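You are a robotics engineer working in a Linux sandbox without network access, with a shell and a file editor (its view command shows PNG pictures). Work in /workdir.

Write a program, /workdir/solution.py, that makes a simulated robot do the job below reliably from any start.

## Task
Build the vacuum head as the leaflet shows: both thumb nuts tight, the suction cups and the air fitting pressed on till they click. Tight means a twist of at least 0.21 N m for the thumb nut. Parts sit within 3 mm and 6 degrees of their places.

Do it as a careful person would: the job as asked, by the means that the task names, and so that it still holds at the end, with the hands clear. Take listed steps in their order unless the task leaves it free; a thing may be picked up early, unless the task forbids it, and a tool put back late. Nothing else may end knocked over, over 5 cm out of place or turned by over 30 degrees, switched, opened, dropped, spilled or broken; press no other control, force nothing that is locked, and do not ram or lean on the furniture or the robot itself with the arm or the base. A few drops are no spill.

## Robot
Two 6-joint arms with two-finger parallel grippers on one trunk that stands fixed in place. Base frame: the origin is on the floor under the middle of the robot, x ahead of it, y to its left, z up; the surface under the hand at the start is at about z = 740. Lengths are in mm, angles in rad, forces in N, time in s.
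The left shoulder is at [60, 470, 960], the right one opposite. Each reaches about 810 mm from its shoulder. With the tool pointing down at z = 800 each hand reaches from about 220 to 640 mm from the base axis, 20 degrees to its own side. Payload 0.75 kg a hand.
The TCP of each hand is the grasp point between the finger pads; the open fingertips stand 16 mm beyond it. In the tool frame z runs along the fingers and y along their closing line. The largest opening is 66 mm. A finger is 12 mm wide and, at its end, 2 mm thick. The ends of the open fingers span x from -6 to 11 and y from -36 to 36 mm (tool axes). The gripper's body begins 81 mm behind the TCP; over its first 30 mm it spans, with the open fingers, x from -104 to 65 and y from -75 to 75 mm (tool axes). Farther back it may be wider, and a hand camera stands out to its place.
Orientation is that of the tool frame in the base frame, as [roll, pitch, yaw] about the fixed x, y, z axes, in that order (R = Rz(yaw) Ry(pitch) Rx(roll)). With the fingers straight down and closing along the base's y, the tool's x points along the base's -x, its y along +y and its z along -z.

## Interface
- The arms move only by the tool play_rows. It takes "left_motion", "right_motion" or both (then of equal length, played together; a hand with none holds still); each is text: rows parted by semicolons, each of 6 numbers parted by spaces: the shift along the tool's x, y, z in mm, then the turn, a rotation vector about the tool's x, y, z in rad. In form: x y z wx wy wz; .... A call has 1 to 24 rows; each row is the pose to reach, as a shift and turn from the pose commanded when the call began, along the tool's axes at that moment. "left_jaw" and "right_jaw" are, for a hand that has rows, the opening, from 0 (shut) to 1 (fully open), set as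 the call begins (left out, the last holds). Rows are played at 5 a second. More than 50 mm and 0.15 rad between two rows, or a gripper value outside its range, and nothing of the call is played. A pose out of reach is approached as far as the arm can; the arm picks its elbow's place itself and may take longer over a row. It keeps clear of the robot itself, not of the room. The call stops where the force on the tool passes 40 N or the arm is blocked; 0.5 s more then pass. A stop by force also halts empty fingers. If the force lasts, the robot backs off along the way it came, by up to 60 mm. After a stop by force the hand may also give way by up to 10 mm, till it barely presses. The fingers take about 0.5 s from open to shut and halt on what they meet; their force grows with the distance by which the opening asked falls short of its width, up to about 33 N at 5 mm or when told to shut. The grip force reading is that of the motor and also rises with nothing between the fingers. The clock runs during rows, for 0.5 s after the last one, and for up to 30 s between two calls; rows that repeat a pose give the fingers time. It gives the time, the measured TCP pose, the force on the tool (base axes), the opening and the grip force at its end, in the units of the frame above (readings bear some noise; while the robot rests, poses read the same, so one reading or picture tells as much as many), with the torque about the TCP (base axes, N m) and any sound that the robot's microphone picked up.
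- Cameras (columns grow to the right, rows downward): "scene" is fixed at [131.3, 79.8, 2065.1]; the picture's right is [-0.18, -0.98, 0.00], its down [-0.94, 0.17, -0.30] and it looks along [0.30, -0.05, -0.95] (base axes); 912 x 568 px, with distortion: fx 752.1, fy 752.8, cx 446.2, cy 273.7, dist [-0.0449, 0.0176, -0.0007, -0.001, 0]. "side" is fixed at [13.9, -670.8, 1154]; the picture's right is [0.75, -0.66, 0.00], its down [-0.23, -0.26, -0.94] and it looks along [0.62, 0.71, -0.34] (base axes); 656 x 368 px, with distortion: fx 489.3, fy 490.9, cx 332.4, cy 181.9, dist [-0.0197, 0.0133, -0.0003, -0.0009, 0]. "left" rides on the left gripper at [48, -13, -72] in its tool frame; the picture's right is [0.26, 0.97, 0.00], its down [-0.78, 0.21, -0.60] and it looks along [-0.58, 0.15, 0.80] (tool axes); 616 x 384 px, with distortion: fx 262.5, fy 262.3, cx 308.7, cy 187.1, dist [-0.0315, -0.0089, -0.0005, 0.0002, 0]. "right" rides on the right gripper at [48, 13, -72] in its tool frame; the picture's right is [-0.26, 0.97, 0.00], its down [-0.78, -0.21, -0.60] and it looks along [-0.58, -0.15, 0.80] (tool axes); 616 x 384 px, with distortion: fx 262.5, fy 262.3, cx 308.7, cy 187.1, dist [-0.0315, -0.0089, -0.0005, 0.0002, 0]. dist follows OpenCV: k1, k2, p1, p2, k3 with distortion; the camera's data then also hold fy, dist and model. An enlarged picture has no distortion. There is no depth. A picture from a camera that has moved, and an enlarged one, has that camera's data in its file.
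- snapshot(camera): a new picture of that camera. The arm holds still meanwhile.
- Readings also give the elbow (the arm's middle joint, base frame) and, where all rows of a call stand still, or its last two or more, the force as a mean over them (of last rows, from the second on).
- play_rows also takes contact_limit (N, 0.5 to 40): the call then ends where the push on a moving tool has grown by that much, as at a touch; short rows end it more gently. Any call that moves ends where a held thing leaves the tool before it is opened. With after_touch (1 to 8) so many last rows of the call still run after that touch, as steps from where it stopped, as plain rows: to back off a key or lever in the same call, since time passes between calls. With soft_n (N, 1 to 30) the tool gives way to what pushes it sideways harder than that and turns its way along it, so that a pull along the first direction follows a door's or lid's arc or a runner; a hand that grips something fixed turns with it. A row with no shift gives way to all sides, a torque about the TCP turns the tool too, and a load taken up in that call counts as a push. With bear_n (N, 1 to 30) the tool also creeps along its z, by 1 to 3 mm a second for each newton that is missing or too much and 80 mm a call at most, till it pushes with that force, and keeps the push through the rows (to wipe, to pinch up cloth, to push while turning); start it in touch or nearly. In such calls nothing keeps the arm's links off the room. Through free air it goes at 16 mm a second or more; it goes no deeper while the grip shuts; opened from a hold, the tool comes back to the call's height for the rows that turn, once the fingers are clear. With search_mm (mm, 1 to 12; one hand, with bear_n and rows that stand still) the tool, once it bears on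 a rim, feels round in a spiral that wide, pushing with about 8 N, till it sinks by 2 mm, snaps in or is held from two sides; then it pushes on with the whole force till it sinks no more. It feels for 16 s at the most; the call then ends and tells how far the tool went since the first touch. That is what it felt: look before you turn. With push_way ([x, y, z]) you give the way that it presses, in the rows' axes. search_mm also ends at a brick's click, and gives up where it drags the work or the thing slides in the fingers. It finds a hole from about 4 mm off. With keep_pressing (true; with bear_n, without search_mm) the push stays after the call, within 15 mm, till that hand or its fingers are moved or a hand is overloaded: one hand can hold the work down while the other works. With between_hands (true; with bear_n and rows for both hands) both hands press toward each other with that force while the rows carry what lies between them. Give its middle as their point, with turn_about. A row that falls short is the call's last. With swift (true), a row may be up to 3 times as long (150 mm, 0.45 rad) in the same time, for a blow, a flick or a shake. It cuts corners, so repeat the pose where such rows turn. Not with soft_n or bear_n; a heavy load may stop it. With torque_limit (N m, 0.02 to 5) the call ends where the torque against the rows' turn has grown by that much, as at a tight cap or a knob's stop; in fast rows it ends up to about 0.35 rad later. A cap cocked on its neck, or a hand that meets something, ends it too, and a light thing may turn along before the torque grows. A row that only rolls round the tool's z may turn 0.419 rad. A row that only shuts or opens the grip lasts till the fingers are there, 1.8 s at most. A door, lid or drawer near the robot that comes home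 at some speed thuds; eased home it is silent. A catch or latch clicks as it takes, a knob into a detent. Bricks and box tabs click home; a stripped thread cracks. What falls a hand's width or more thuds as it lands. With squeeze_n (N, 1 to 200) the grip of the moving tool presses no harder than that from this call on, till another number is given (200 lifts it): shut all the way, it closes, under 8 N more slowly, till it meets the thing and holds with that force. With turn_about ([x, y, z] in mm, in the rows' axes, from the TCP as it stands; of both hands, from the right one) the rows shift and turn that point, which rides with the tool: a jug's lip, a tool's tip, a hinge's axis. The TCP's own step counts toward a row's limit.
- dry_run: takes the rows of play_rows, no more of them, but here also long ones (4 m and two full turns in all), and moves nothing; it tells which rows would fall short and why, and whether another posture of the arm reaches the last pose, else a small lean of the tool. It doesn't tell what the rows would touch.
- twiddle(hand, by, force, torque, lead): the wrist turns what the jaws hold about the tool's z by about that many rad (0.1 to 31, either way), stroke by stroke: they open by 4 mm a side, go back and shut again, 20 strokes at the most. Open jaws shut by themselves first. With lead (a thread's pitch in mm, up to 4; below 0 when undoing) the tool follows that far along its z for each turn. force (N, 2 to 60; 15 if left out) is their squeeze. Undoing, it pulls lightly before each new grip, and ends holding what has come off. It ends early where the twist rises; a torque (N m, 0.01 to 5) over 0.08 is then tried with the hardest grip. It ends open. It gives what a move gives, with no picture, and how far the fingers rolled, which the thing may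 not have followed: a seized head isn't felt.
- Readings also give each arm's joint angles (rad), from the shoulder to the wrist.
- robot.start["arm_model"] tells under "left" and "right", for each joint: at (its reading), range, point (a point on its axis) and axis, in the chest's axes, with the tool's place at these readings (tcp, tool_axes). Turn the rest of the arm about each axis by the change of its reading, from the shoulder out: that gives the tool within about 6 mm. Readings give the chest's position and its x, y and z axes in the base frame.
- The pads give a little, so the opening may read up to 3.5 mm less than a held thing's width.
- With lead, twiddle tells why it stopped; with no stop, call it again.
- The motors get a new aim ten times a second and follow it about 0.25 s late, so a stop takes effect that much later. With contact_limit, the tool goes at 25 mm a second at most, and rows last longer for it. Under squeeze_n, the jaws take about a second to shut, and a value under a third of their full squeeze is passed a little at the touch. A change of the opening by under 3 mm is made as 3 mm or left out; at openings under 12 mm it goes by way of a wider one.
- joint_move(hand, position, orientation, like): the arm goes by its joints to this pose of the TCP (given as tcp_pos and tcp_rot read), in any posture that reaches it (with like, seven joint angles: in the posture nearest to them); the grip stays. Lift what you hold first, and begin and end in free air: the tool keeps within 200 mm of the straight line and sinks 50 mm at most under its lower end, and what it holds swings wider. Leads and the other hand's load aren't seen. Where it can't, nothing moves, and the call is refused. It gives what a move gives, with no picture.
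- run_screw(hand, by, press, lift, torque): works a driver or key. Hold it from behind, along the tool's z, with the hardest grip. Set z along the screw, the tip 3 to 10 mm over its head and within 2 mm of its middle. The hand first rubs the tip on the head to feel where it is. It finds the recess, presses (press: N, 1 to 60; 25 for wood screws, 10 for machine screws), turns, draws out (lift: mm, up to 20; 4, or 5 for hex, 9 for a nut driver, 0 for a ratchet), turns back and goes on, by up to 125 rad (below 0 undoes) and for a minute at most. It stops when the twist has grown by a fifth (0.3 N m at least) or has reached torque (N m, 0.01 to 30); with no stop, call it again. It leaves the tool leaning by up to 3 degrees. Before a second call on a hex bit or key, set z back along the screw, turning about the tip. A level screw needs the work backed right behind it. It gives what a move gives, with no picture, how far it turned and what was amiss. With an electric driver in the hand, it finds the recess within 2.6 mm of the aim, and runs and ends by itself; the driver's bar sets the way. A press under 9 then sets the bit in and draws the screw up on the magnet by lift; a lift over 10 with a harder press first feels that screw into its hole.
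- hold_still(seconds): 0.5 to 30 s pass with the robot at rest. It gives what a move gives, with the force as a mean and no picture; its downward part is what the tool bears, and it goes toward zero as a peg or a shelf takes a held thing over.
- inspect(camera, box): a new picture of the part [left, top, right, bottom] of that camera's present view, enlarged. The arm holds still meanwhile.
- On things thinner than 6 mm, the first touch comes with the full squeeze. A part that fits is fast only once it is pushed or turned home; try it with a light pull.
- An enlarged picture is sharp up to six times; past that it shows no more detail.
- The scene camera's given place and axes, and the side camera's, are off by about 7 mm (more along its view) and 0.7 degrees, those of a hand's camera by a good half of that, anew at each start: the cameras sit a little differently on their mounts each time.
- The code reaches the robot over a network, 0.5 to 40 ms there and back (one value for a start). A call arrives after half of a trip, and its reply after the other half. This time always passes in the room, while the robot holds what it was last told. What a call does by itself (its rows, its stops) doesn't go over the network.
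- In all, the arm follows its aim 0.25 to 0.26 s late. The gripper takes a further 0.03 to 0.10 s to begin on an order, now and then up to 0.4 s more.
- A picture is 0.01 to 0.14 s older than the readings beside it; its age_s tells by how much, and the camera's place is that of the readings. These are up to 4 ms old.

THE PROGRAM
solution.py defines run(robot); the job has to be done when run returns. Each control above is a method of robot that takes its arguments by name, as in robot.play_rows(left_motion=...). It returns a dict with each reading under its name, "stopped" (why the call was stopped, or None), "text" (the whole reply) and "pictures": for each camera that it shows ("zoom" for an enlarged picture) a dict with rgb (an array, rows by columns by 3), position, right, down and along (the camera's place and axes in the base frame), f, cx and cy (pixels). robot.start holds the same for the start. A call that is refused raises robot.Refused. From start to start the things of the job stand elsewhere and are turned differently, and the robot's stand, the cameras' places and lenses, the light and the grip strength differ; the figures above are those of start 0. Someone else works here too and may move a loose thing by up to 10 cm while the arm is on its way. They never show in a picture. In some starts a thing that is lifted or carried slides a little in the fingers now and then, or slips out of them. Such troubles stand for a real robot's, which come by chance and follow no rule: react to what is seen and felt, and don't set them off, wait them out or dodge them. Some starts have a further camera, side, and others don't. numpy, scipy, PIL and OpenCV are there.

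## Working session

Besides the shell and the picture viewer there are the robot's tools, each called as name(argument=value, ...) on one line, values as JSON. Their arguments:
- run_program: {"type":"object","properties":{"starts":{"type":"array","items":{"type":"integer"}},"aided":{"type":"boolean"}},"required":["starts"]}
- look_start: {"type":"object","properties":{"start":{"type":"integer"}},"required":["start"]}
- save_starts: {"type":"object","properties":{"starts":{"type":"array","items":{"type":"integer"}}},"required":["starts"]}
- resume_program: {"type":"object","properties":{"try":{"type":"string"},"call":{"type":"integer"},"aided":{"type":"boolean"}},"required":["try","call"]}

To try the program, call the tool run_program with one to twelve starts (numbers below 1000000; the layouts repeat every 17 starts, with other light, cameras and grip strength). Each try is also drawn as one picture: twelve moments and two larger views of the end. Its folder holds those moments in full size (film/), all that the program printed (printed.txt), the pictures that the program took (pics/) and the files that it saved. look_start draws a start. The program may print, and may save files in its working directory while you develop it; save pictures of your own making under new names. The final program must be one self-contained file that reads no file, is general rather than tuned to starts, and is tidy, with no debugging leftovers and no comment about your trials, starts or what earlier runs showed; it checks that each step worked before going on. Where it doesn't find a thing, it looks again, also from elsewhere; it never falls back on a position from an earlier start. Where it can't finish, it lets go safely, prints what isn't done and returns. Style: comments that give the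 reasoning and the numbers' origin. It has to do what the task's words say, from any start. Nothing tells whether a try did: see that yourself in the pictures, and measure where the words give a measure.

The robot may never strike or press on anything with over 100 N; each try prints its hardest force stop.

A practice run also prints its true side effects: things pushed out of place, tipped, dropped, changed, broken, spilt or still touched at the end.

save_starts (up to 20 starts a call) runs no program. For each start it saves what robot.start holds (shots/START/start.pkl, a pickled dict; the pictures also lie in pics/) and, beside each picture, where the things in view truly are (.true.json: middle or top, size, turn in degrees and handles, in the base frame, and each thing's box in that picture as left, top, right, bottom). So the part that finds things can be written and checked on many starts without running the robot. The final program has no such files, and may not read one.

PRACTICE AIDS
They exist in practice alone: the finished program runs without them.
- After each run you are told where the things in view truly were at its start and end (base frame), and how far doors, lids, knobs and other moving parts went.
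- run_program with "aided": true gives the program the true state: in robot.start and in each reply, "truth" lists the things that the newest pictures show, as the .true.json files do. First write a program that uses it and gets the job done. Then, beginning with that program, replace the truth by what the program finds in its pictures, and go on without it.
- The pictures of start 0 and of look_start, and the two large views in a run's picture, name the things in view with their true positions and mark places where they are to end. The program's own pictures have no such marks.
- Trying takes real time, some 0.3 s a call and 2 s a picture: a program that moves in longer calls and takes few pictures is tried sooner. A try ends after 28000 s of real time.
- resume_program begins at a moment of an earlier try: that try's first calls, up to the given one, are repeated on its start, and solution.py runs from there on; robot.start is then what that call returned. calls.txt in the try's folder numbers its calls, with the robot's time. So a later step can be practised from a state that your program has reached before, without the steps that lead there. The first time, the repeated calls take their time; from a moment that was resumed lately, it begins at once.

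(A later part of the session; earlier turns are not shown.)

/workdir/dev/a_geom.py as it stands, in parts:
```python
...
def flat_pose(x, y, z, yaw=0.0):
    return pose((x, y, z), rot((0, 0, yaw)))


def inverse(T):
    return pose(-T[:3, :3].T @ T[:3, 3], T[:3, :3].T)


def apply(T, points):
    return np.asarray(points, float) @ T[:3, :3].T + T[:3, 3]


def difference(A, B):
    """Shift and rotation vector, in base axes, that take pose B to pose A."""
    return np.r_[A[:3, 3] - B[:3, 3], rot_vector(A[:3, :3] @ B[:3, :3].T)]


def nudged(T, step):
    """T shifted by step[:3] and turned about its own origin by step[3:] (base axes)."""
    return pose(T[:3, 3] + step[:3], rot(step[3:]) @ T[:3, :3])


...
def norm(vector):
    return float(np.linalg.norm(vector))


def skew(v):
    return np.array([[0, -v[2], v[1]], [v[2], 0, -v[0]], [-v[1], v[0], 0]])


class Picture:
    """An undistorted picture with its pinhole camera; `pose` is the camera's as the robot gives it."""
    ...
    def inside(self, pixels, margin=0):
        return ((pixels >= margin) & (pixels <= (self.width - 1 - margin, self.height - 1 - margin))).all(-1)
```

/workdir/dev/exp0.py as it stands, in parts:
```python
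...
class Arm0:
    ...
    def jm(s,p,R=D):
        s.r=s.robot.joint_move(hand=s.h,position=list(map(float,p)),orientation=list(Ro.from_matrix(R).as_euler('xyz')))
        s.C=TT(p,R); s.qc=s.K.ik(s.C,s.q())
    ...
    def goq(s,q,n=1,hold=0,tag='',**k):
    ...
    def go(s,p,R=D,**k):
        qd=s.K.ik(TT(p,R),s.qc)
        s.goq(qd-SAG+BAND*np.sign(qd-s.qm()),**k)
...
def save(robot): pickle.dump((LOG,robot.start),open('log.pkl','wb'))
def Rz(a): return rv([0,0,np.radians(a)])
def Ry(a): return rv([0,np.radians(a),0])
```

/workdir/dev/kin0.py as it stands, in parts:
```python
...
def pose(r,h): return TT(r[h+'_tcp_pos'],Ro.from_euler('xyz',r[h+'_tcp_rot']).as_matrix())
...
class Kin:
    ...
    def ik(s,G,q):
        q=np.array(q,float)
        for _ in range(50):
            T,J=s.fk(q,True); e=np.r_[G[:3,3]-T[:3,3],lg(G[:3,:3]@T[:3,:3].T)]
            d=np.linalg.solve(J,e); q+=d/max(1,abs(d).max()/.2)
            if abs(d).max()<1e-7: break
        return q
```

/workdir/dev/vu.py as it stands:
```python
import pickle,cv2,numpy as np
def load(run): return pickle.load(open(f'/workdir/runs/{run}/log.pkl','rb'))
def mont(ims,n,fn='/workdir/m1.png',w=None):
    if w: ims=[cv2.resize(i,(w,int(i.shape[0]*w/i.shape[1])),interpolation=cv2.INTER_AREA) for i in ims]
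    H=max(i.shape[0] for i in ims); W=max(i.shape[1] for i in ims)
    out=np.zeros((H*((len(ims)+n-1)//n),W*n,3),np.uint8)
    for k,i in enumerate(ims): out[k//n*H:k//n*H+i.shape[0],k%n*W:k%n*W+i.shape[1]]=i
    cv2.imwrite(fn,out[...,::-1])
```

View /workdir/m1.png

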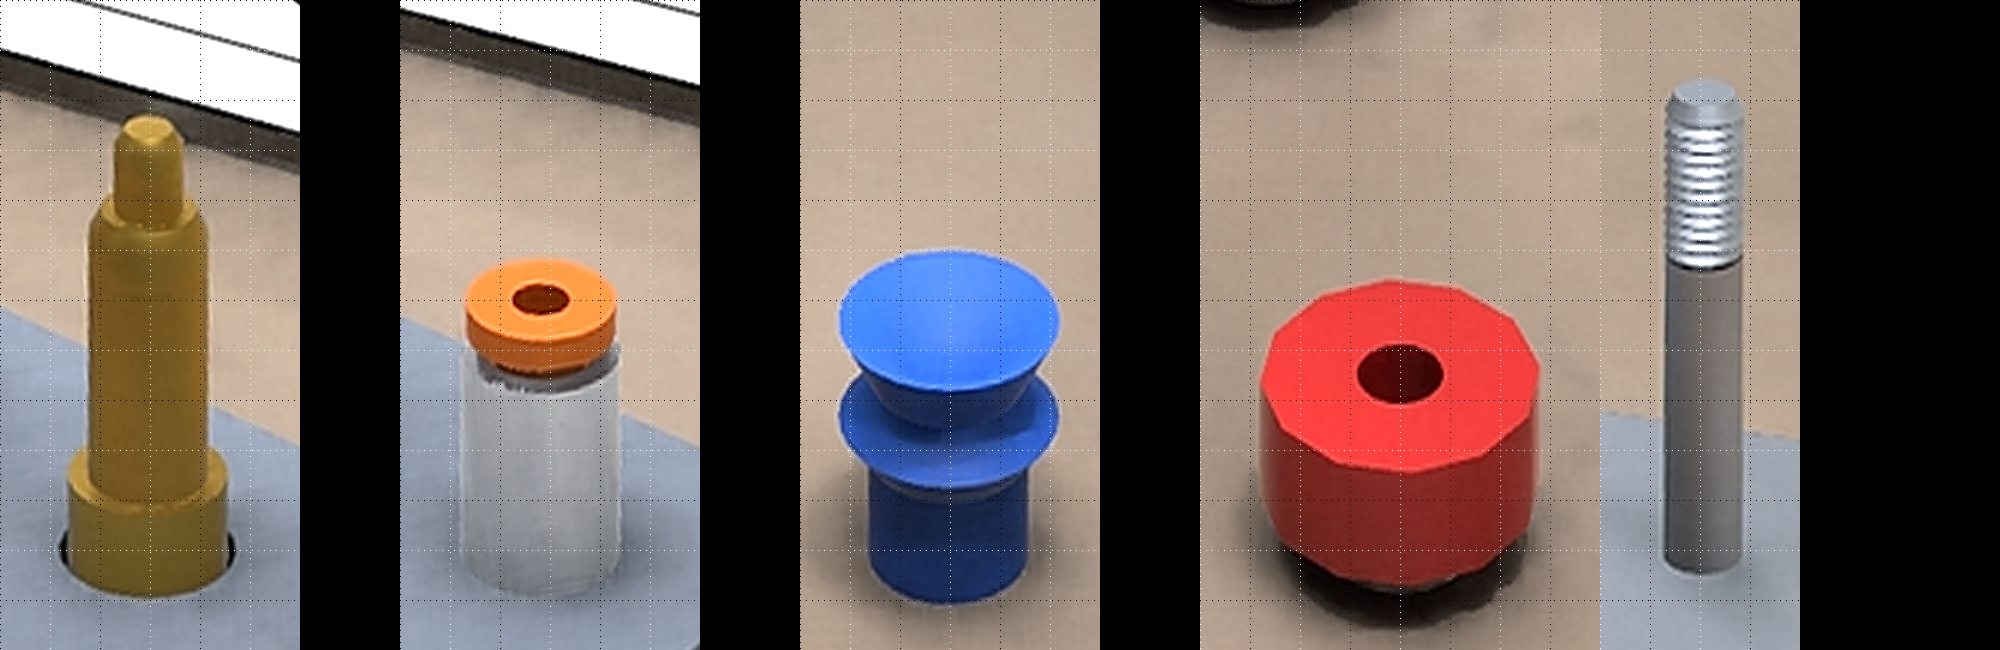

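```bash
cd /workdir; cat > dev/b_shapes.py <<'E'


# ---------------------------------------------------------------- shapes
# Each shape has its origin in the middle of its foot, x along its length, z up.
# The dimensions are measured on enlarged pictures of the parts.

class Shape:
    """Convex solids, which hide what is behind them, and the edges that a picture shows."""

    def __init__(self, colour=None):
        self.colour = colour
        self.solids, self.lines, self.arcs, self.cones = [], [], [], []

    def solid(self, corners):
        corners = np.asarray(corners, float)
        self.solids.append((corners, np.unique(ConvexHull(corners).equations.round(5), axis=0)))
        everything = np.vstack([c for c, _ in self.solids])
        self.low, self.high = everything.min(0), everything.max(0)
        self.middle = (self.low + self.high) / 2
        self.radius = float(np.hypot(*everything[:, :2].T).max())
        return self

    def prism(self, outline, z0, z1, upright_edges=True):
        for (x, y), (u, v) in zip(outline, np.roll(outline, 1, 0)):
            self.lines += [((x, y, z), (u, v, z)) for z in (z0, z1)]
            if upright_edges:
                self.lines.append(((x, y, z0), (x, y, z1)))
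        return self.solid([(x, y, z) for x, y in outline for z in (z0, z1)])

    def slab(self, length, width, height):
        return self.prism(np.array([(1, 1), (-1, 1), (-1, -1), (1, -1)]) * (length / 2, width / 2), 0, height)

    def round(self, z0, r0, z1, r1=None, x=0.0, y=0.0, rims=(0, 1)):
        """An upright cylinder or cone; `rims` names its ends that show as edges (0 lower, 1 upper)."""
        ends = ((z0, r0), (z1, r0 if r1 is None else r1))
        self.cones.append((x, y) + ends[0] + ends[1])
        for end in rims:
            self.ring(*ends[end], x, y)
        return self.solid([(x + u, y + v, z) for z, r in ends for u, v in polygon(r, 20)])

    def ring(self, z, r, x=0.0, y=0.0, start=0.0, end=2 * math.pi):
        self.arcs.append((x, y, z, r, start, end))
        return self

    def edges(self, eye, spacing):
        """Points along all edges and outlines as seen from `eye`, their tangents and their edge's number."""
        lines = list(self.lines)
        for x, y, z0, r0, z1, r1 in self.cones:
            cosine = (r0 + (r1 - r0) / (z1 - z0) * (eye[2] - z0)) / max(math.hypot(eye[0] - x, eye[1] - y), 1e-6)
            if abs(cosine) < 1:
                for side in (-1, 1):
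                    a = math.atan2(eye[1] - y, eye[0] - x) + side * math.acos(cosine)
                    lines.append([(x + r * math.cos(a), y + r * math.sin(a), z) for z, r in ((z0, r0), (z1, r1))])
        curves = []
        for a, b in np.array(lines, float).reshape(-1, 2, 3):
            count = max(1, round(norm(b - a) / spacing))
            curves.append((a + np.outer((np.arange(count) + 0.5) / count, b - a), np.tile((b - a) / norm(b - a), (count, 1))))
        for x, y, z, r, start, end in self.arcs:
            count = max(6, round(r * (end - start) / spacing))
            a = start + (np.arange(count) + 0.5) / count * (end - start)
            curves.append((np.c_[x + r * np.cos(a), y + r * np.sin(a), 0 * a + z], np.c_[-np.sin(a), np.cos(a), 0 * a]))
        numbers = np.concatenate([np.full(len(p), i) for i, (p, _) in enumerate(curves)])
        return np.vstack([p for p, _ in curves]), np.vstack([t for _, t in curves]), numbers

    def hides(self, points, eye, grow):
        """Which points lie behind or inside the shape, grown by `grow`, as seen from `eye`."""
        hidden = np.zeros(len(points), bool)
        sight = eye - points
        along = np.clip(((self.middle - points) * sight).sum(1) / (sight ** 2).sum(1), 0, 1)
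        near = np.linalg.norm(points + along[:, None] * sight - self.middle, axis=1) < norm(self.high - self.middle) + 2
        for _, planes in self.solids:
            start = points[near] @ planes[:, :3].T + planes[:, 3] - grow
            slope = sight[near] @ planes[:, :3].T + 1e-12
            crossing = -start / slope
            enters = np.where(slope < 0, crossing, 0).max(1, initial=0)
            leaves = np.where(slope > 0, crossing, 1).min(1, initial=1)
            hidden[near] |= enters < leaves
        return hidden


def polygon(radius, sides):
    a = np.arange(sides) * 2 * math.pi / sides
    return radius * np.c_[np.cos(a), np.sin(a)]


STUDS = (-78.0, 78.0)                # along the flange
GUIDES = (-32.0, 0.0, 32.0)          # the plungers' holes, along the block
SOCKETS = (-63.0, -21.0, 21.0, 63.0)  # along the holder: three plungers, then the fitting
BOSS_Y, BOSS_TOP = -42.0, 22.0
FLANGE_TOP, STUD_TOP = 10.0, 58.0
BLOCK_HEIGHT, KEEPER_HEIGHT, NUT_HEIGHT = 24.0, 10.0, 16.0
PLUNGER_HEIGHT, NIPPLE = 58.0, 8.0
SPIGOT = 12.0                        # the fitting's thin end


def flange_shape():
    shape = Shape("pale").slab(192, 50, FLANGE_TOP)
    # The disc shows only outside the bar, whose long edges it swallows in the middle.
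    shape.lines = [(a, b) for a, b in shape.lines if a[0] == b[0]]
    meets = math.asin(25 / 55.8)
    for side in (-1, 1):
        for z in (0, FLANGE_TOP):
            shape.lines += [((50 * end, 25 * side, z), (96 * end, 25 * side, z)) for end in (-1, 1)]
            shape.ring(z, 55.8, start=meets + math.pi * (side < 0), end=math.pi - meets + math.pi * (side < 0))
    shape.round(0, 55.8, FLANGE_TOP, rims=())
    for degrees in (50, 90, 130, 230, 310):
        shape.ring(FLANGE_TOP + 0.2, 3.5, 45 * math.cos(degrees * DEG), 45 * math.sin(degrees * DEG))
    for x in STUDS:
        shape.round(FLANGE_TOP, 4, STUD_TOP - 1.5, x=x, rims=(0,)).round(STUD_TOP - 1.5, 4, STUD_TOP, 3.1, x=x, rims=(1,))
    return shape.round(FLANGE_TOP, 11, BOSS_TOP, y=BOSS_Y).ring(BOSS_TOP, 4.2, y=BOSS_Y)


def plate_shape(colour, width, height, guide_radius):
    shape = Shape(colour).slab(188, width, height)
    for x in STUDS:
        shape.ring(height, 4.5, x)
    for x in GUIDES:
        shape.ring(height, guide_radius, x)
    return shape


SHAPES = {
    "flange": flange_shape(),
    "block": plate_shape("green", 44, BLOCK_HEIGHT, 8.3),
    "keeper": plate_shape("dark", 30, KEEPER_HEIGHT, 6.5),
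    "holder": Shape("grey").slab(170, 50, 20),
    "plunger": Shape("brass").round(0, 8, 23.5).round(23.5, 6, 48.5, rims=()).round(48.5, 6, 50, 4.8, rims=(1,))
    .round(50, 3.5, 56.5, rims=()).round(56.5, 3.5, PLUNGER_HEIGHT, 2.4, rims=(1,)),
    "nut": Shape("red").prism(polygon(14, 12), 2, NUT_HEIGHT, False).round(2, 13.7, NUT_HEIGHT, rims=())
    .ring(NUT_HEIGHT, 4.4),
    "cup": Shape("blue").round(0, 8, 10, rims=(0,)).round(10, 8, 13.3, 11, rims=(1,)).round(13.3, 11, 17, 6.5, rims=())
    .round(17, 6.5, 23, 11, rims=(1,)),
    "fitting": Shape("orange").round(0, 4, SPIGOT, rims=(0,)).round(SPIGOT, 8, 32).round(33.5, 7.5, 37).ring(37, 3),
}
E
cat > dev/c_fit.py <<'E'


# ---------------------------------------------------------------- fitting shapes to a picture

class Thing:
    """Something with a pose: a part, a finger, a camera."""

    def __init__(self, kind, T, shape=None):
        self.kind, self.pose, self.shape = kind, T, shape or SHAPES.get(kind)
        self.support = 0.0   # share of its visible edges that the last picture bore out
        self.edge_count = 0  # and their number

    @property
    def place(self):
        return self.pose[:3, 3]


def spread(shift, turn_degrees):
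    """Six standard deviations from a shift and a turn, each one number or three."""
    return np.r_[np.broadcast_to(shift, 3), np.broadcast_to(turn_degrees, 3) * DEG]


class Tie:
    """What is known before the picture: `thing` lies at `offset` from `base` (None: the base frame),
    within `sigma` in the axes of `base`."""

    def __init__(self, thing, base, sigma, offset=None):
        self.thing, self.base, self.sigma = thing, base, sigma
        if offset is None:
            offset = inverse(base.pose) @ thing.pose if base else thing.pose.copy()
        self.offset = offset


class Edges:
    """The edge points of the things that a camera should see, and the edges that its picture has near them."""

    def __init__(self, picture, camera, things, screens, spacing):
        self.picture, self.camera, self.things = picture, camera, things
        eye = camera.place
        parts = []
        for i, thing in enumerate(things):
            step = spacing * max(norm(apply(thing.pose, thing.shape.middle) - eye) - 20, 40) / picture.f
            points, tangents, numbers = thing.shape.edges(apply(inverse(thing.pose), eye), step)
            parts.append((points, tangents, numbers + 1000 * i, np.full(len(points), i)))
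        self.points, self.tangents, self.curve, self.owner = (np.concatenate(p) for p in zip(*parts))
        self.project()
        self.keep(picture.inside(self.pixels, 4) & (self.depth > 20))
        hidden = np.zeros(len(self.points), bool)
        for thing, grow in [(t, -0.25) for t in things] + [(t, 0.6) for t in screens]:
            back = inverse(thing.pose)
            hidden |= thing.shape.hides(apply(back, self.world), apply(back, eye), grow)
        self.keep(~hidden)
        # Two edges side by side within 2.5 px blur into one that belongs to neither.
        a, b = cKDTree(self.pixels).query_pairs(2.5, output_type="ndarray").T
        offset = self.pixels[a] - self.pixels[b]
        across = np.abs((offset * self.normals[a]).sum(1))
        twin = (self.curve[a] != self.curve[b]) & (np.abs((self.normals[a] * self.normals[b]).sum(1)) > 0.9) & (across > 0.5)
        self.keep(~np.isin(np.arange(len(self.points)), np.r_[a[twin], b[twin]]))

    def keep(self, chosen):
        for name in ("points", "tangents", "curve", "owner", "world", "pixels", "normals", "depth"):
            setattr(self, name, getattr(self, name)[chosen])

    def project(self):
        poses = np.array([t.pose for t in self.things])[self.owner]
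        self.world = np.einsum("nij,nj->ni", poses[:, :3, :3], self.points) + poses[:, :3, 3]
        back = inverse(self.camera.pose)
        seen = apply(back, self.world)
        self.depth, self.pixels = seen[:, 2], self.picture.project(seen)
        ahead = self.picture.project(apply(back, self.world + 0.01 * np.einsum("nij,nj->ni", poses[:, :3, :3], self.tangents)))
        along = (ahead - self.pixels) / (np.linalg.norm(ahead - self.pixels, axis=1, keepdims=True) + 1e-9)
        self.normals = np.c_[-along[:, 1], along[:, 0]]

    def search(self, reach):
        """Across each edge point, find the colour step that is both strong and near."""
        t = np.arange(-reach - 3, reach + 3.01, 0.5)
        across = self.pixels[:, None] + t[:, None] * self.normals[:, None]
        along = np.c_[self.normals[:, 1], -self.normals[:, 0]][:, None]
        profile = sum(cv2.remap(self.picture.rgb, (across + s * along).astype(np.float32), None, cv2.INTER_LINEAR,
                                borderMode=cv2.BORDER_REPLICATE) for s in (-1.2, 0, 1.2)) / 3
        slope = np.linalg.norm(gaussian_filter1d(profile, 1.6, axis=1, order=1), axis=2) * 2
        strength = slope / (gaussian_filter1d(profile.mean(2), 3, axis=1) + 60)
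        peak = (slope > np.roll(slope, 1, 1)) & (slope >= np.roll(slope, -1, 1)) & (np.abs(t) <= reach)
        score = np.where(peak & (slope > 4), np.sqrt(strength) * np.exp(-(t / reach) ** 2), 0)
        rows, best = np.arange(len(score)), score.argmax(1)
        before, at, after = (slope[rows, np.clip(best + k, 0, len(t) - 1)] for k in (-1, 0, 1))
        fine = t[best] + 0.25 * (before - after) / np.minimum(before - 2 * at + after, -1e-6)
        self.found = self.pixels + fine[:, None] * self.normals
        self.trust = np.where(score.max(1) > 0, np.clip(strength[rows, best] / 0.08, 0.1, 1), 0)

    def misses(self):
        return ((self.found - self.pixels) * self.normals).sum(1)


def pixel_rows(picture, camera, world, normals, origins):
    """How far image points move along `normals` for a nudge of their thing, and for a nudge of the camera."""
    seen = apply(inverse(camera.pose), world)
    scaled = normals * np.diag(picture.K)[:2]
    pull = np.c_[scaled, -(scaled * seen[:, :2]).sum(1) / seen[:, 2]] / seen[:, 2:] @ camera.pose[:3, :3].T
    return np.c_[pull, np.cross(world - origins, pull)], -np.c_[pull, np.cross(world - camera.place, pull)]


def adjust(picture, camera, ties, owners, world, normals, misses, weights):
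    """One Gauss-Newton step on the poses of all tied things. Returns their covariance."""
    free = list(dict.fromkeys(tie.thing for tie in ties))
    at = {thing: slice(6 * i, 6 * i + 6) for i, thing in enumerate(free)}
    rows = np.zeros((len(world), 6 * len(free)))
    for thing, mine in owners:
        own, cameras = pixel_rows(picture, camera, world[mine], normals[mine], thing.place)
        for part, values in ((thing, own), (camera, cameras)):
            if part in at:
                rows[mine, at[part]] = values
    matrix, side = rows.T @ (rows * weights[:, None]), rows.T @ (weights * misses)
    for tie in ties:
        frame = tie.base.pose if tie.base else np.eye(4)
        scale = np.kron(np.eye(2), frame[:3, :3].T) / tie.sigma[:, None]
        block = np.zeros((6, 6 * len(free)))
        block[:, at[tie.thing]] = scale
        if tie.base in at:
            carry = np.eye(6)
            carry[:3, 3:] = -skew(tie.thing.place - tie.base.place)
            block[:, at[tie.base]] = -scale @ carry
        matrix += block.T @ block
        side += block.T @ scale @ difference(frame @ tie.offset, tie.thing.pose)
    covariance = np.linalg.inv(matrix)
    step = covariance @ side
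    for thing in free:
        thing.pose = nudged(thing.pose, step[at[thing]])
        thing.doubt = np.sqrt(np.diag(covariance)[at[thing]])


def fit_edges(picture, camera, things, ties, screens=(), reaches=(6, 4, 2.5, 2)):
    """Move the tied poses till the things' edges lie on the picture's, searching ever closer (px)."""
    for thing in things:
        thing.support, thing.edge_count = 0.0, 0
    for reach in reaches:
        edges = Edges(picture, camera, things, screens, 2.5)
        if len(edges.points) < 10:
            return None
        edges.search(reach)
        owners = [(thing, edges.owner == i) for i, thing in enumerate(things)]
        for _ in range(3):
            # Neighbouring points share their errors (0.5 px of blur, 0.1 mm of shape), hence the factor 2.
            sigma = np.hypot(0.5, 0.1 * picture.f / edges.depth)
            misses = edges.misses()
            weights = edges.trust / (1 + (misses / np.maximum(sigma, 0.3 * reach)) ** 2) ** 2 / (2 * sigma) ** 2
            adjust(picture, camera, ties, owners, edges.world, edges.normals, misses, weights)
            edges.project()
    good = (edges.trust > 0) & (np.abs(edges.misses()) < 2 * sigma)
    for thing, mine in owners:
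        thing.edge_count = int(good[mine].sum())
        thing.support = thing.edge_count / max(1, int(mine.sum()))
    return edges
E
cat >> dev/vu.py <<'E'
def overlay(pic,edges,s=2,crop=None):
    im=cv2.resize(np.clip(pic.rgb,0,255).astype(np.uint8),None,fx=s,fy=s,interpolation=cv2.INTER_CUBIC)
    if edges is not None:
        m=edges.misses()
        for p,t,e in zip(edges.pixels,edges.trust,m):
            c=(255,0,255) if t==0 else (0,255,0) if abs(e)<1 else (255,255,0)
            cv2.circle(im,tuple(np.round(((p+.5)*s-.5)*16).astype(int)),12,c,-1,cv2.LINE_AA,4)
    if crop: im=im[crop[1]*s:crop[3]*s,crop[0]*s:crop[2]*s]
    return im
def lib(*names):
    src=''.join(open(f'/workdir/dev/{n}.py').read() for n in names)
    g={}; exec(compile(src,'lib','exec'),g); return g
E
cat > dev/t3.py <<'E'
import sys,time; sys.path.insert(0,'dev')
from vu import *; globals().update(lib('a_geom','b_shapes','c_fit'))
from kin0 import Kin
np.set_printoptions(precision=2,suppress=True,linewidth=200)
L,st=load('006_start1'); P=[l for l in L if 'pic' in l]
K=Kin(st,'left')
blk=Thing('block',flat_pose(403,205,740,-102*DEG))
E=np.eye(4); ims=[]; prev=None; out=[]
for i in range(26,68):
    if P[i]['tag']=='blockz': continue
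    pic=Picture(P[i]['pic']); cam=Thing('cam',pic.pose@E)
    t=time.time()
    e=fit_edges(pic,cam,[blk],[Tie(cam,None,spread(10,4))],reaches=(40,30,20,12,8,6,4,2.5,2) if i==26 or i>63 else (10,6,4,2.5,2))
    E=inverse(pic.pose)@cam.pose
    r=P[i]['r']; Tr=pose(r['left_tcp_pos'],Rotation.from_euler('xyz',r['left_tcp_rot']).as_matrix())
    if i==26: X=inverse(pic.pose)@Tr
    Tt=cam.pose@X
    d=difference(Tt,Tr); q=K.ik(Tr,P[i]['qc']); qt=K.ik(Tt,q)
    print(i,P[i]['tag'][:4],'%.2f'%blk.support,'d',d[:3].round(1),(d[3:]/DEG).round(2),'qt-q',((qt-q)*1000).round().astype(int),'q-qc',((q-P[i]['qc'])*1000).round().astype(int))
    if i in (26,27,64,66): ims.append(overlay(pic,e,1))
print(time.time()-t,cam.doubt[:3],cam.doubt[3:]/DEG)
mont(ims,2)
E
python3 dev/t3.py | sed 's/  */ /g'
```

```text
26 bloc 0.98 d [-1.6 -0.3 -6. ] [-0.88 -0.74 -3.29] qt-q [ 0 -3 30 6 -46 -60] q-qc [-5 4 23 -2 -6 10]
27 bloc 1.00 d [-1.6 -1.3 -5.7] [-0.82 -1.09 -3.3 ] qt-q [ 4 -3 29 1 -50 -54] q-qc [ 2 3 4 3 1 -4]
29 stil 0.99 d [-1.6 -0.8 -6.2] [-0.75 -0.92 -3.28] qt-q [ 3 -1 27 2 -47 -56] q-qc [ 3 5 6 2 -5 -3]
30 stil 0.99 d [-1.6 -0.8 -6.3] [-0.77 -1. -3.28] qt-q [ 3 -1 29 1 -49 -55] q-qc [ 2 6 5 3 -3 -4]
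31 stil 0.97 d [-1.6 -0.7 -6.3] [-0.77 -1. -3.28] qt-q [ 3 -1 29 1 -50 -55] q-qc [ 2 6 6 3 -3 -4]
32 tri 0.98 d [-1.6 -0.6 -6.5] [-0.88 -1.08 -3.3 ] qt-q [ 3 -2 31 2 -53 -56] q-qc [-1 9 2 -3 2 -1]
33 tri 0.99 d [-1.6 -0.9 -6.2] [-0.9 -1.08 -3.38] qt-q [ 3 -2 30 2 -52 -57] q-qc [-6 13 4 -3 -4 -4]
34 tri 1.00 d [-1.7 -0.8 -6.6] [-0.99 -1.25 -3.28] qt-q [ 4 -4 34 1 -58 -55] q-qc [-7 17 4 -3 -4 -9]
35 tri 0.99 d [-1.7 -0.7 -6.3] [-0.99 -1.18 -3.35] qt-q [ 4 -4 33 1 -55 -56] q-qc [-8 22 0 -4 0 -3]
36 tri 1.00 d [-0.4 -0.8 -5.9] [-0.58 -0.13 -3.39] qt-q [ 0 8 10 6 -25 -64] q-qc [-7 24 3 -6 -4 -1]
37 tri 0.99 d [-2.1 -1.1 -4.7] [-0.28 -1.02 -3.22] qt-q [ 9 -2 23 -10 -37 -41] q-qc [-9 29 5 1 -8 -5]
38 tri 0.92 d [ 1.9 -1.8 -3.1] [ 0.15 2.63 -3.21] qt-q [ -9 35 -46 24 52 -79] q-qc [-7 29 4 -2 0 -5]
39 tri 0.93 d [-1.7 -0.4 -6.2] [-0.88 -0.75 -3.38] qt-q [ 2 0 26 3 -44 -59] q-qc [-4 27 3 -8 -3 -1]
40 tri 0.91 d [ 2.5 -1.9 -2.4] [ 0.37 3.6 -3.22] qt-q [-14 44 -64 31 76 -86] q-qc [ 1 22 7 -4 1 4]
41 tri 0.92 d [ 2.2 -1.9 -2.7] [ 0.37 3.34 -3.17] qt-q [-12 42 -59 29 70 -83] q-qc [ 4 18 12 0 0 5]
42 tri 0.92 d [ 2.2 -2. -3. ] [ 0.22 3.03 -3.19] qt-q [-11 39 -53 28 61 -83] q-qc [ 9 14 14 2 4 11]
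43 tri 0.99 d [-1.9 -1.5 -4.5] [ 0.11 -0.26 -3.21] qt-q [ 8 6 7 -7 -16 -44] q-qc [ 6 10 16 5 0 3]
44 tri 1.00 d [-2.7 -1.7 -4.7] [-0.37 -0.84 -3.03] qt-q [ 9 -2 22 -6 -36 -40] q-qc [ 5 8 15 3 4 0]
45 tri 0.99 d [-1.5 -1.1 -6.2] [-0.71 -0.54 -3.35] qt-q [ 3 3 20 4 -38 -59] q-qc [ 5 7 15 2 3 2]
46 tri 0.99 d [-2.6 -1. -6.6] [-1.08 -1.55 -3.41] qt-q [ 6 -8 41 -1 -66 -53] q-qc [ 3 7 14 6 4 0]
47 tri 1.00 d [-1.8 -1. -6.3] [-0.92 -0.97 -3.41] qt-q [ 3 -2 30 3 -51 -58] q-qc [ 6 7 13 1 6 3]
48 tri 1.00 d [-1.5 -0.9 -6.5] [-0.76 -0.8 -3.33] qt-q [ 3 1 25 3 -45 -57] q-qc [ 4 7 14 6 6 -1]
49 tri 1.00 d [-2.1 -0.8 -6. ] [-0.79 -0.98 -3.38] qt-q [ 4 -3 30 1 -50 -55] q-qc [ 7 9 10 2 9 3]
50 tri 1.00 d [-2. -1.1 -6.2] [-0.7 -0.88 -3.37] qt-q [ 4 -1 27 1 -46 -55] q-qc [ 4 6 14 5 4 -1]
51 tri 1.00 d [-1.9 -0.9 -6.3] [-0.88 -1.05 -3.32] qt-q [ 3 -3 32 2 -53 -56] q-qc [ 7 7 12 0 7 2]
52 rand 1.00 d [-1.8 0.1 -6.6] [-0.96 -1.18 -3.19] qt-q [ 1 -6 37 2 -58 -55] q-qc [-5 4 20 -3 -7 10]
53 rand 0.99 d [-1.4 -1.2 -7. ] [-0.98 -1.13 -3.52] qt-q [ 2 -3 33 5 -56 -62] q-qc [ 7 32 -1 -1 2 -5]
54 rand 0.97 d [-0.8 -0.4 -6.8] [-0.99 -0.7 -3.18] qt-q [ -2 0 27 9 -47 -62] q-qc [-4 31 -4 -2 4 12]
55 rand 1.00 d [-2.6 -0.1 -6.3] [-0.91 -1.22 -3.38] qt-q [ 4 -11 43 0 -59 -55] q-qc [-4 3 23 -8 -7 -4]
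56 rand 0.99 d [-2.4 -1.3 -6.4] [-0.99 -1.34 -3.4 ] qt-q [ 5 -7 39 1 -60 -55] q-qc [ 6 35 -3 0 9 -6]
57 rand 0.95 d [ 3.7 -2.6 -4.2] [ 0.2 2.07 -3.34] qt-q [-10 37 -45 22 39 -80] q-qc [-3 34 -4 -1 2 -6]
58 rand 0.99 d [-0.5 -1.8 -6.5] [-0.6 -0.08 -3.45] qt-q [ 1 8 11 9 -26 -64] q-qc [ 7 7 14 -3 3 -7]
59 rand 0.99 d [-1.3 -0.6 -6.3] [-0.92 -0.84 -3.27] qt-q [ 0 -3 30 7 -48 -60] q-qc [10 2 6 -2 -4 17]
60 rand 1.00 d [-1.6 -1.8 -4.4] [-0.13 -0.89 -3.24] qt-q [ 9 0 18 -9 -32 -42] q-qc [-6 31 -1 0 3 4]
61 rand 0.98 d [-1. -0.6 -7. ] [-1. -0.73 -3.38] qt-q [ -1 -1 29 9 -49 -65] q-qc [10 28 18 -5 -4 8]
62 rand 1.00 d [-1.6 -0.3 -5.9] [-0.95 -1.05 -3.33] qt-q [ 1 -6 34 4 -52 -59] q-qc [-8 7 19 -1 -3 -6]
63 rand 0.99 d [-0.8 -1.1 -6.1] [-0.74 -0.61 -3.42] qt-q [ 1 3 20 6 -39 -63] q-qc [ 9 32 -1 -1 0 -4]
64 yaw 0.85 d [ 9.9 -4.9 -4.5] [ 1.24 4.69 -3.62] qt-q [ -18 87 -125 31 118 -93] q-qc [-10 29 22 0 -11 -13]
65 yaw 0.83 d [16.1 -6.2 -3.2] [ 1.38 7.6 -3.7 ] qt-q [ -35 131 -201 56 194 -118] q-qc [-6 5 14 0 1 -9]
66 yaw 0.99 d [ 5.9 -3. -5.6] [ 0.16 2. -3.65] qt-q [-11 46 -54 19 39 -83] q-qc [ -5 9 5 1 0 -13]
67 yaw 0.99 d [ 1.8 -1.1 -7.1] [-0.04 0.09 -3.55] qt-q [ -1 18 -2 2 -15 -64] q-qc [ 5 33 10 3 6 -12]
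0.050163984298706055 [3.53 1.36 0.89] [0.43 1.09 0.09]
```

View /workdir/m1.png

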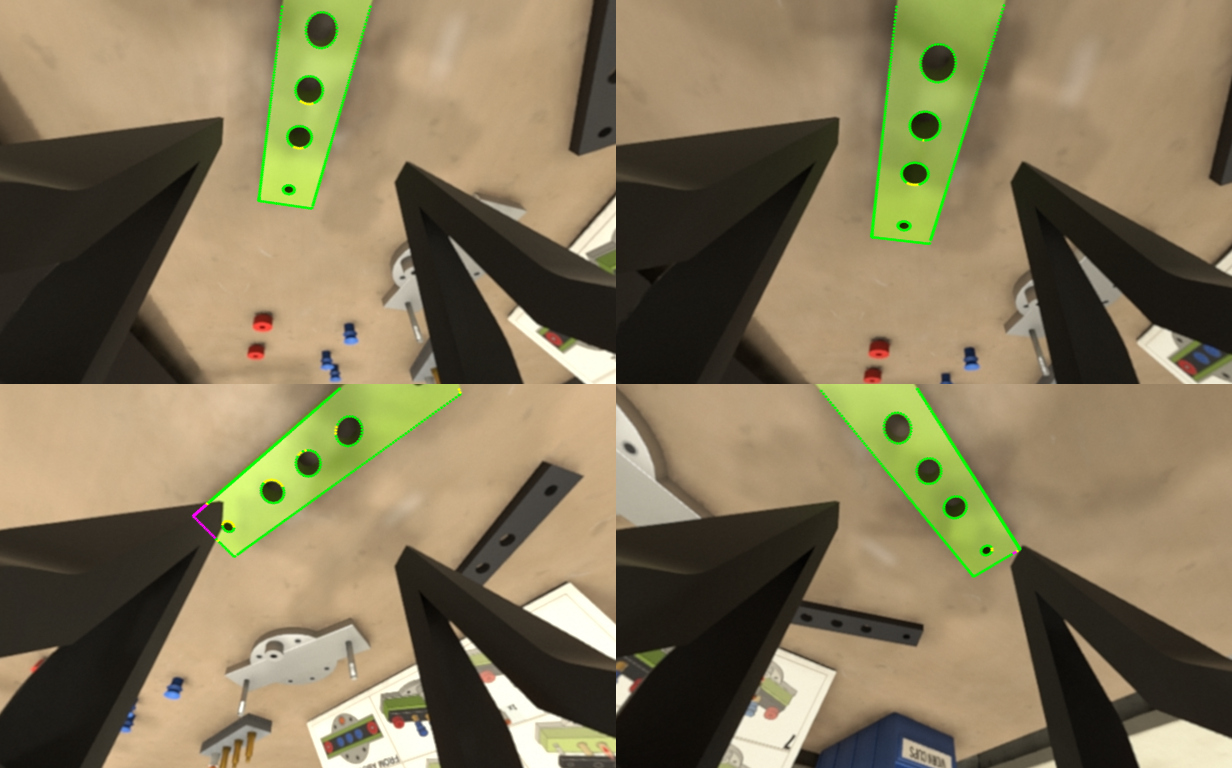

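save_starts(starts=[17,18,19,20,21,22,23,24,25,26,27,28,29,30,31,32,33,34,35,36])

```text
shots/17: start.pkl, pics/000_scene.true.json, pics/000_right.true.json, pics/000_left.true.json, pics/000_side.true.json
shots/18: start.pkl, pics/000_scene.true.json, pics/000_right.true.json, pics/000_left.true.json, pics/000_side.true.json
shots/19: start.pkl, pics/000_scene.true.json, pics/000_right.true.json, pics/000_left.true.json, pics/000_side.true.json
shots/20: start.pkl, pics/000_scene.true.json, pics/000_right.true.json, pics/000_left.true.json, pics/000_side.true.json
shots/21: start.pkl, pics/000_scene.true.json, pics/000_right.true.json, pics/000_left.true.json, pics/000_side.true.json
shots/22: start.pkl, pics/000_scene.true.json, pics/000_right.true.json, pics/000_left.true.json, pics/000_side.true.json
shots/23: start.pkl, pics/000_scene.true.json, pics/000_right.true.json, pics/000_left.true.json, pics/000_side.true.json
shots/24: start.pkl, pics/000_scene.true.json, pics/000_right.true.json, pics/000_left.true.json, pics/000_side.true.json
shots/25: start.pkl, pics/000_scene.true.json, pics/000_right.true.json, pics/000_left.true.json, pics/000_side.true.json
shots/26: start.pkl, pics/000_scene.true.json, pics/000_right.true.json, pics/000_left.true.json, pics/000_side.true.json
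shots/27: start.pkl, pics/000_scene.true.json, pics/000_right.true.json, pics/000_left.true.json, pics/000_side.true.json
shots/28: start.pkl, pics/000_scene.true.json, pics/000_right.true.json, pics/000_left.true.json, pics/000_side.true.json
shots/29: start.pkl, pics/000_scene.true.json, pics/000_right.true.json, pics/000_left.true.json, pics/000_side.true.json
shots/30: start.pkl, pics/000_scene.true.json, pics/000_right.true.json, pics/000_left.true.json, pics/000_side.true.json
shots/31: start.pkl, pics/000_scene.true.json, pics/000_right.true.json, pics/000_left.true.json, pics/000_side.true.json
shots/32: start.pkl, pics/000_scene.true.json, pics/000_right.true.json, pics/000_left.true.json, pics/000_side.true.json
shots/33: start.pkl, pics/000_scene.true.json, pics/000_right.true.json, pics/000_left.true.json, pics/000_side.true.json
shots/34: start.pkl, pics/000_scene.true.json, pics/000_right.true.json, pics/000_left.true.json, pics/000_side.true.json
shots/35: start.pkl, pics/000_scene.true.json, pics/000_right.true.json, pics/000_left.true.json, pics/000_side.true.json
shots/36: start.pkl, pics/000_scene.true.json, pics/000_right.true.json, pics/000_left.true.json, pics/000_side.true.json
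```

```bash
cd /workdir; cat >> dev/vu.py <<'E'
import json
KIND={'flange plate':'flange','guide block':'block','keeper plate':'keeper','brass plunger':'plunger','suction cup':'cup','thumb nut':'nut','air fitting':'fitting','plunger holder':'holder'}
def truth(i):
    s=pickle.load(open(f'/workdir/shots/{i}/start.pkl','rb')); T={}
    for c in s['pictures']:
        for t in json.load(open(f'/workdir/shots/{i}/pics/000_{c}.true.json'))['things']:
            if t['name'] in KIND: T[(t['name'],tuple(t['centre']))]=(KIND[t['name']],t['centre'][0],t['centre'][1],t['foot_top_z'][0],np.radians(t['yaw']))
    return s,list(T.values())
E
cat > dev/t4.py <<'E'
import sys,time; sys.path.insert(0,'dev')
from vu import *; globals().update(lib('a_geom','b_shapes','c_fit'))
np.set_printoptions(precision=2,suppress=True,linewidth=200)
for i in (0,17,34,1,18,35,10,27):
    s,T=truth(i); print(i,list(s['pictures']),[ (t[0],t[1],t[2]) for t in T if t[0] in('flange','keeper')],s['pictures']['scene']['position'],s['right_tcp_pos'])
print([i for i in range(37) if 'side' not in truth(i)[0]['pictures']])
ims=[]
for i in (0,3,6,10,13,16,19,22,25,28,31,34):
    s,T=truth(i); pic=Picture(s['pictures']['scene'])
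    xs=np.arange(900,100,-3.);ys=np.arange(600,-600,-3.); Y,X=np.meshgrid(ys,xs)
    uv=pic.project(apply(inverse(pic.pose),np.stack([X,Y,0*X+740],-1))).astype(np.float32)
    im=cv2.remap(pic.rgb,uv,None,cv2.INTER_LINEAR).clip(0,255).astype(np.uint8)
    for x in (200,300,700): im[int((900-x)/3),::3]=(255,0,0)
    ims.append(im)
mont(ims,4)
E
python3 dev/t4.py
```

```text
0 ['scene', 'right', 'left', 'side'] [('flange', 465.0, 10.0), ('keeper', 614.0, 247.0)] [ 131.3   79.8 2065.1] [308.1, -174.7, 1079.0]
17 ['scene', 'right', 'left', 'side'] [('flange', 465.0, 10.0), ('keeper', 614.0, 247.0)] [ 120.5  172.9 2052.2] [355.7, -219.2, 1024.4]
34 ['scene', 'right', 'left', 'side'] [('flange', 465.0, 10.0), ('keeper', 614.0, 247.0)] [ 289.7  148.5 1733.6] [386.5, -218.4, 1018.2]
1 ['scene', 'right', 'left', 'side'] [('flange', 552.0, 6.0), ('keeper', 592.0, 239.0)] [ 242.3   73.5 1779.3] [401.4, -303.8, 1004.0]
18 ['scene', 'right', 'left', 'side'] [('flange', 552.0, 6.0), ('keeper', 592.0, 239.0)] [ 125.3   88.  1749.7] [389.5, -224.1, 969.9]
35 ['scene', 'right', 'left', 'side'] [('flange', 552.0, 6.0), ('keeper', 592.0, 239.0)] [ 161.   139.3 1753.2] [405.2, -267.5, 1010.6]
10 ['scene', 'right', 'left', 'side'] [('flange', 526.0, 13.0), ('keeper', 654.0, 251.0)] [  46.1 -283.3 1879.1] [263.6, -768.4, 970.1]
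27 ['scene', 'right', 'left', 'side'] [('flange', 526.0, 13.0), ('keeper', 654.0, 251.0)] [ 449.9  128.9 1785.6] [349.8, -229.1, 1049.3]
[]
```

View /workdir/m1.png

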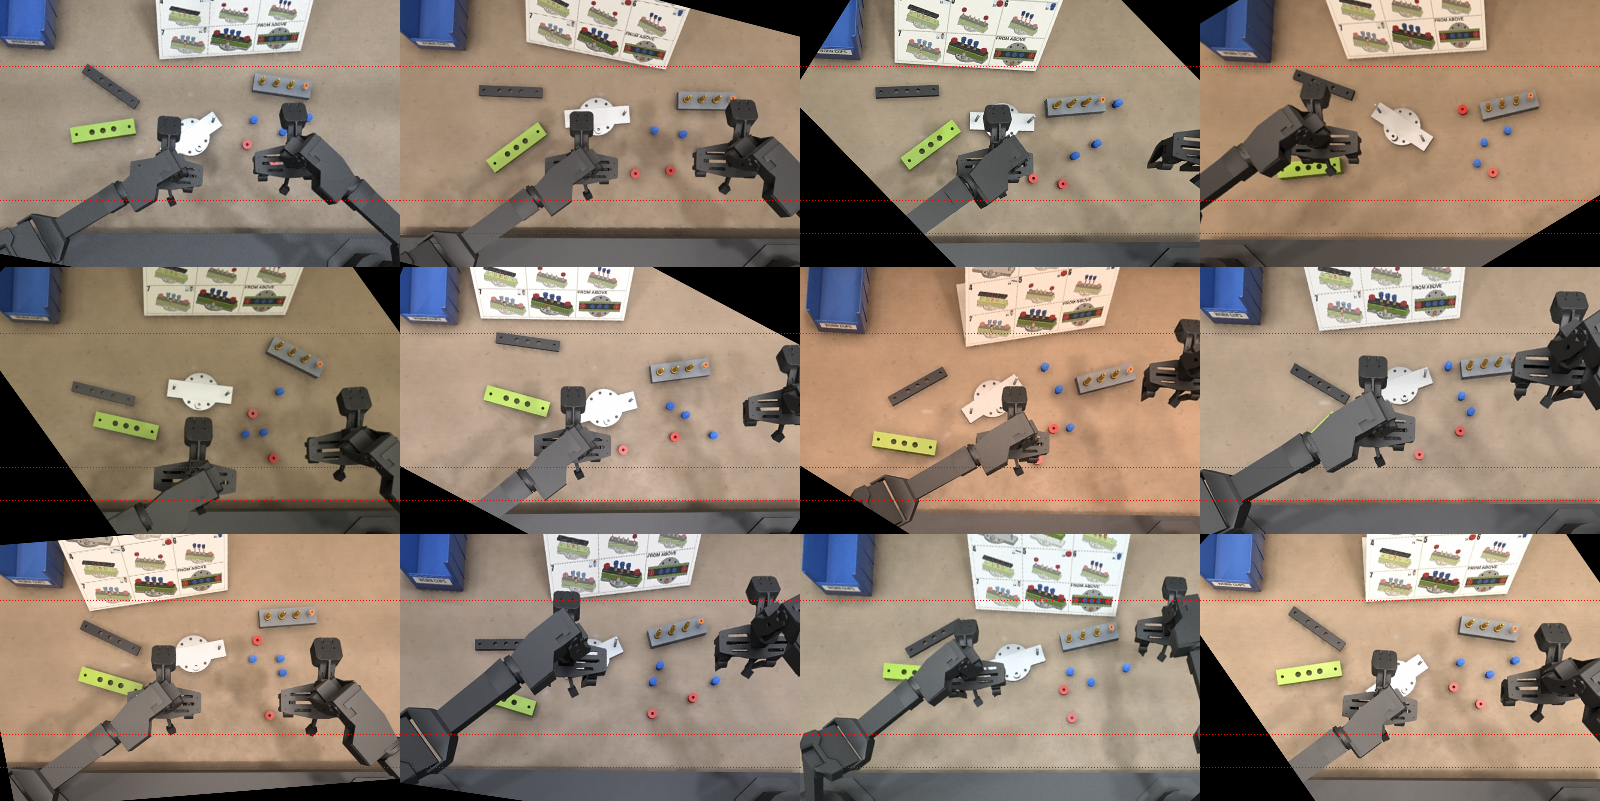

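```bash
cd /workdir; cat dev/kin0.py dev/exp0.py > solution.py; cat >> solution.py <<'E'
def run(robot):
    L=Arm0(robot,'left'); R=Arm0(robot,'right')
    L.jm([300,620,980]); R.jm([300,-620,980])
    L.pic('scene',cam='scene')
    rng=np.random.default_rng(int(abs(robot.start['left_tcp_pos'][0])*10))
    for A,s in ((L,1),(R,-1)):
        A.go([300,s*330,880],Rz(0)@D)
        for j in (.6,.3,1):
            A.goq(A.qc,hold=4,jaw=j); A.pic('fing'); A.pic('fingz',box=[170,70,450,244])
        for p,yaw,lean in (([330,s*200,900],-s*20,0),([430,s*240,860],-s*80,0),([560,s*260,870],-s*22,-12),([430,s*60,870],-s*50,-5),([320,0,860],-s*60,0),([320,0,860],s*30,0),([400,s*200,850],s*80,0)):
            A.go(p,Rz(yaw)@Ry(lean)@D,hold=1); A.pic('view')
        A.go([300,s*400,950]); A.go([300,s*620,980])
    save(robot)
E
```

```text
(no output)
```

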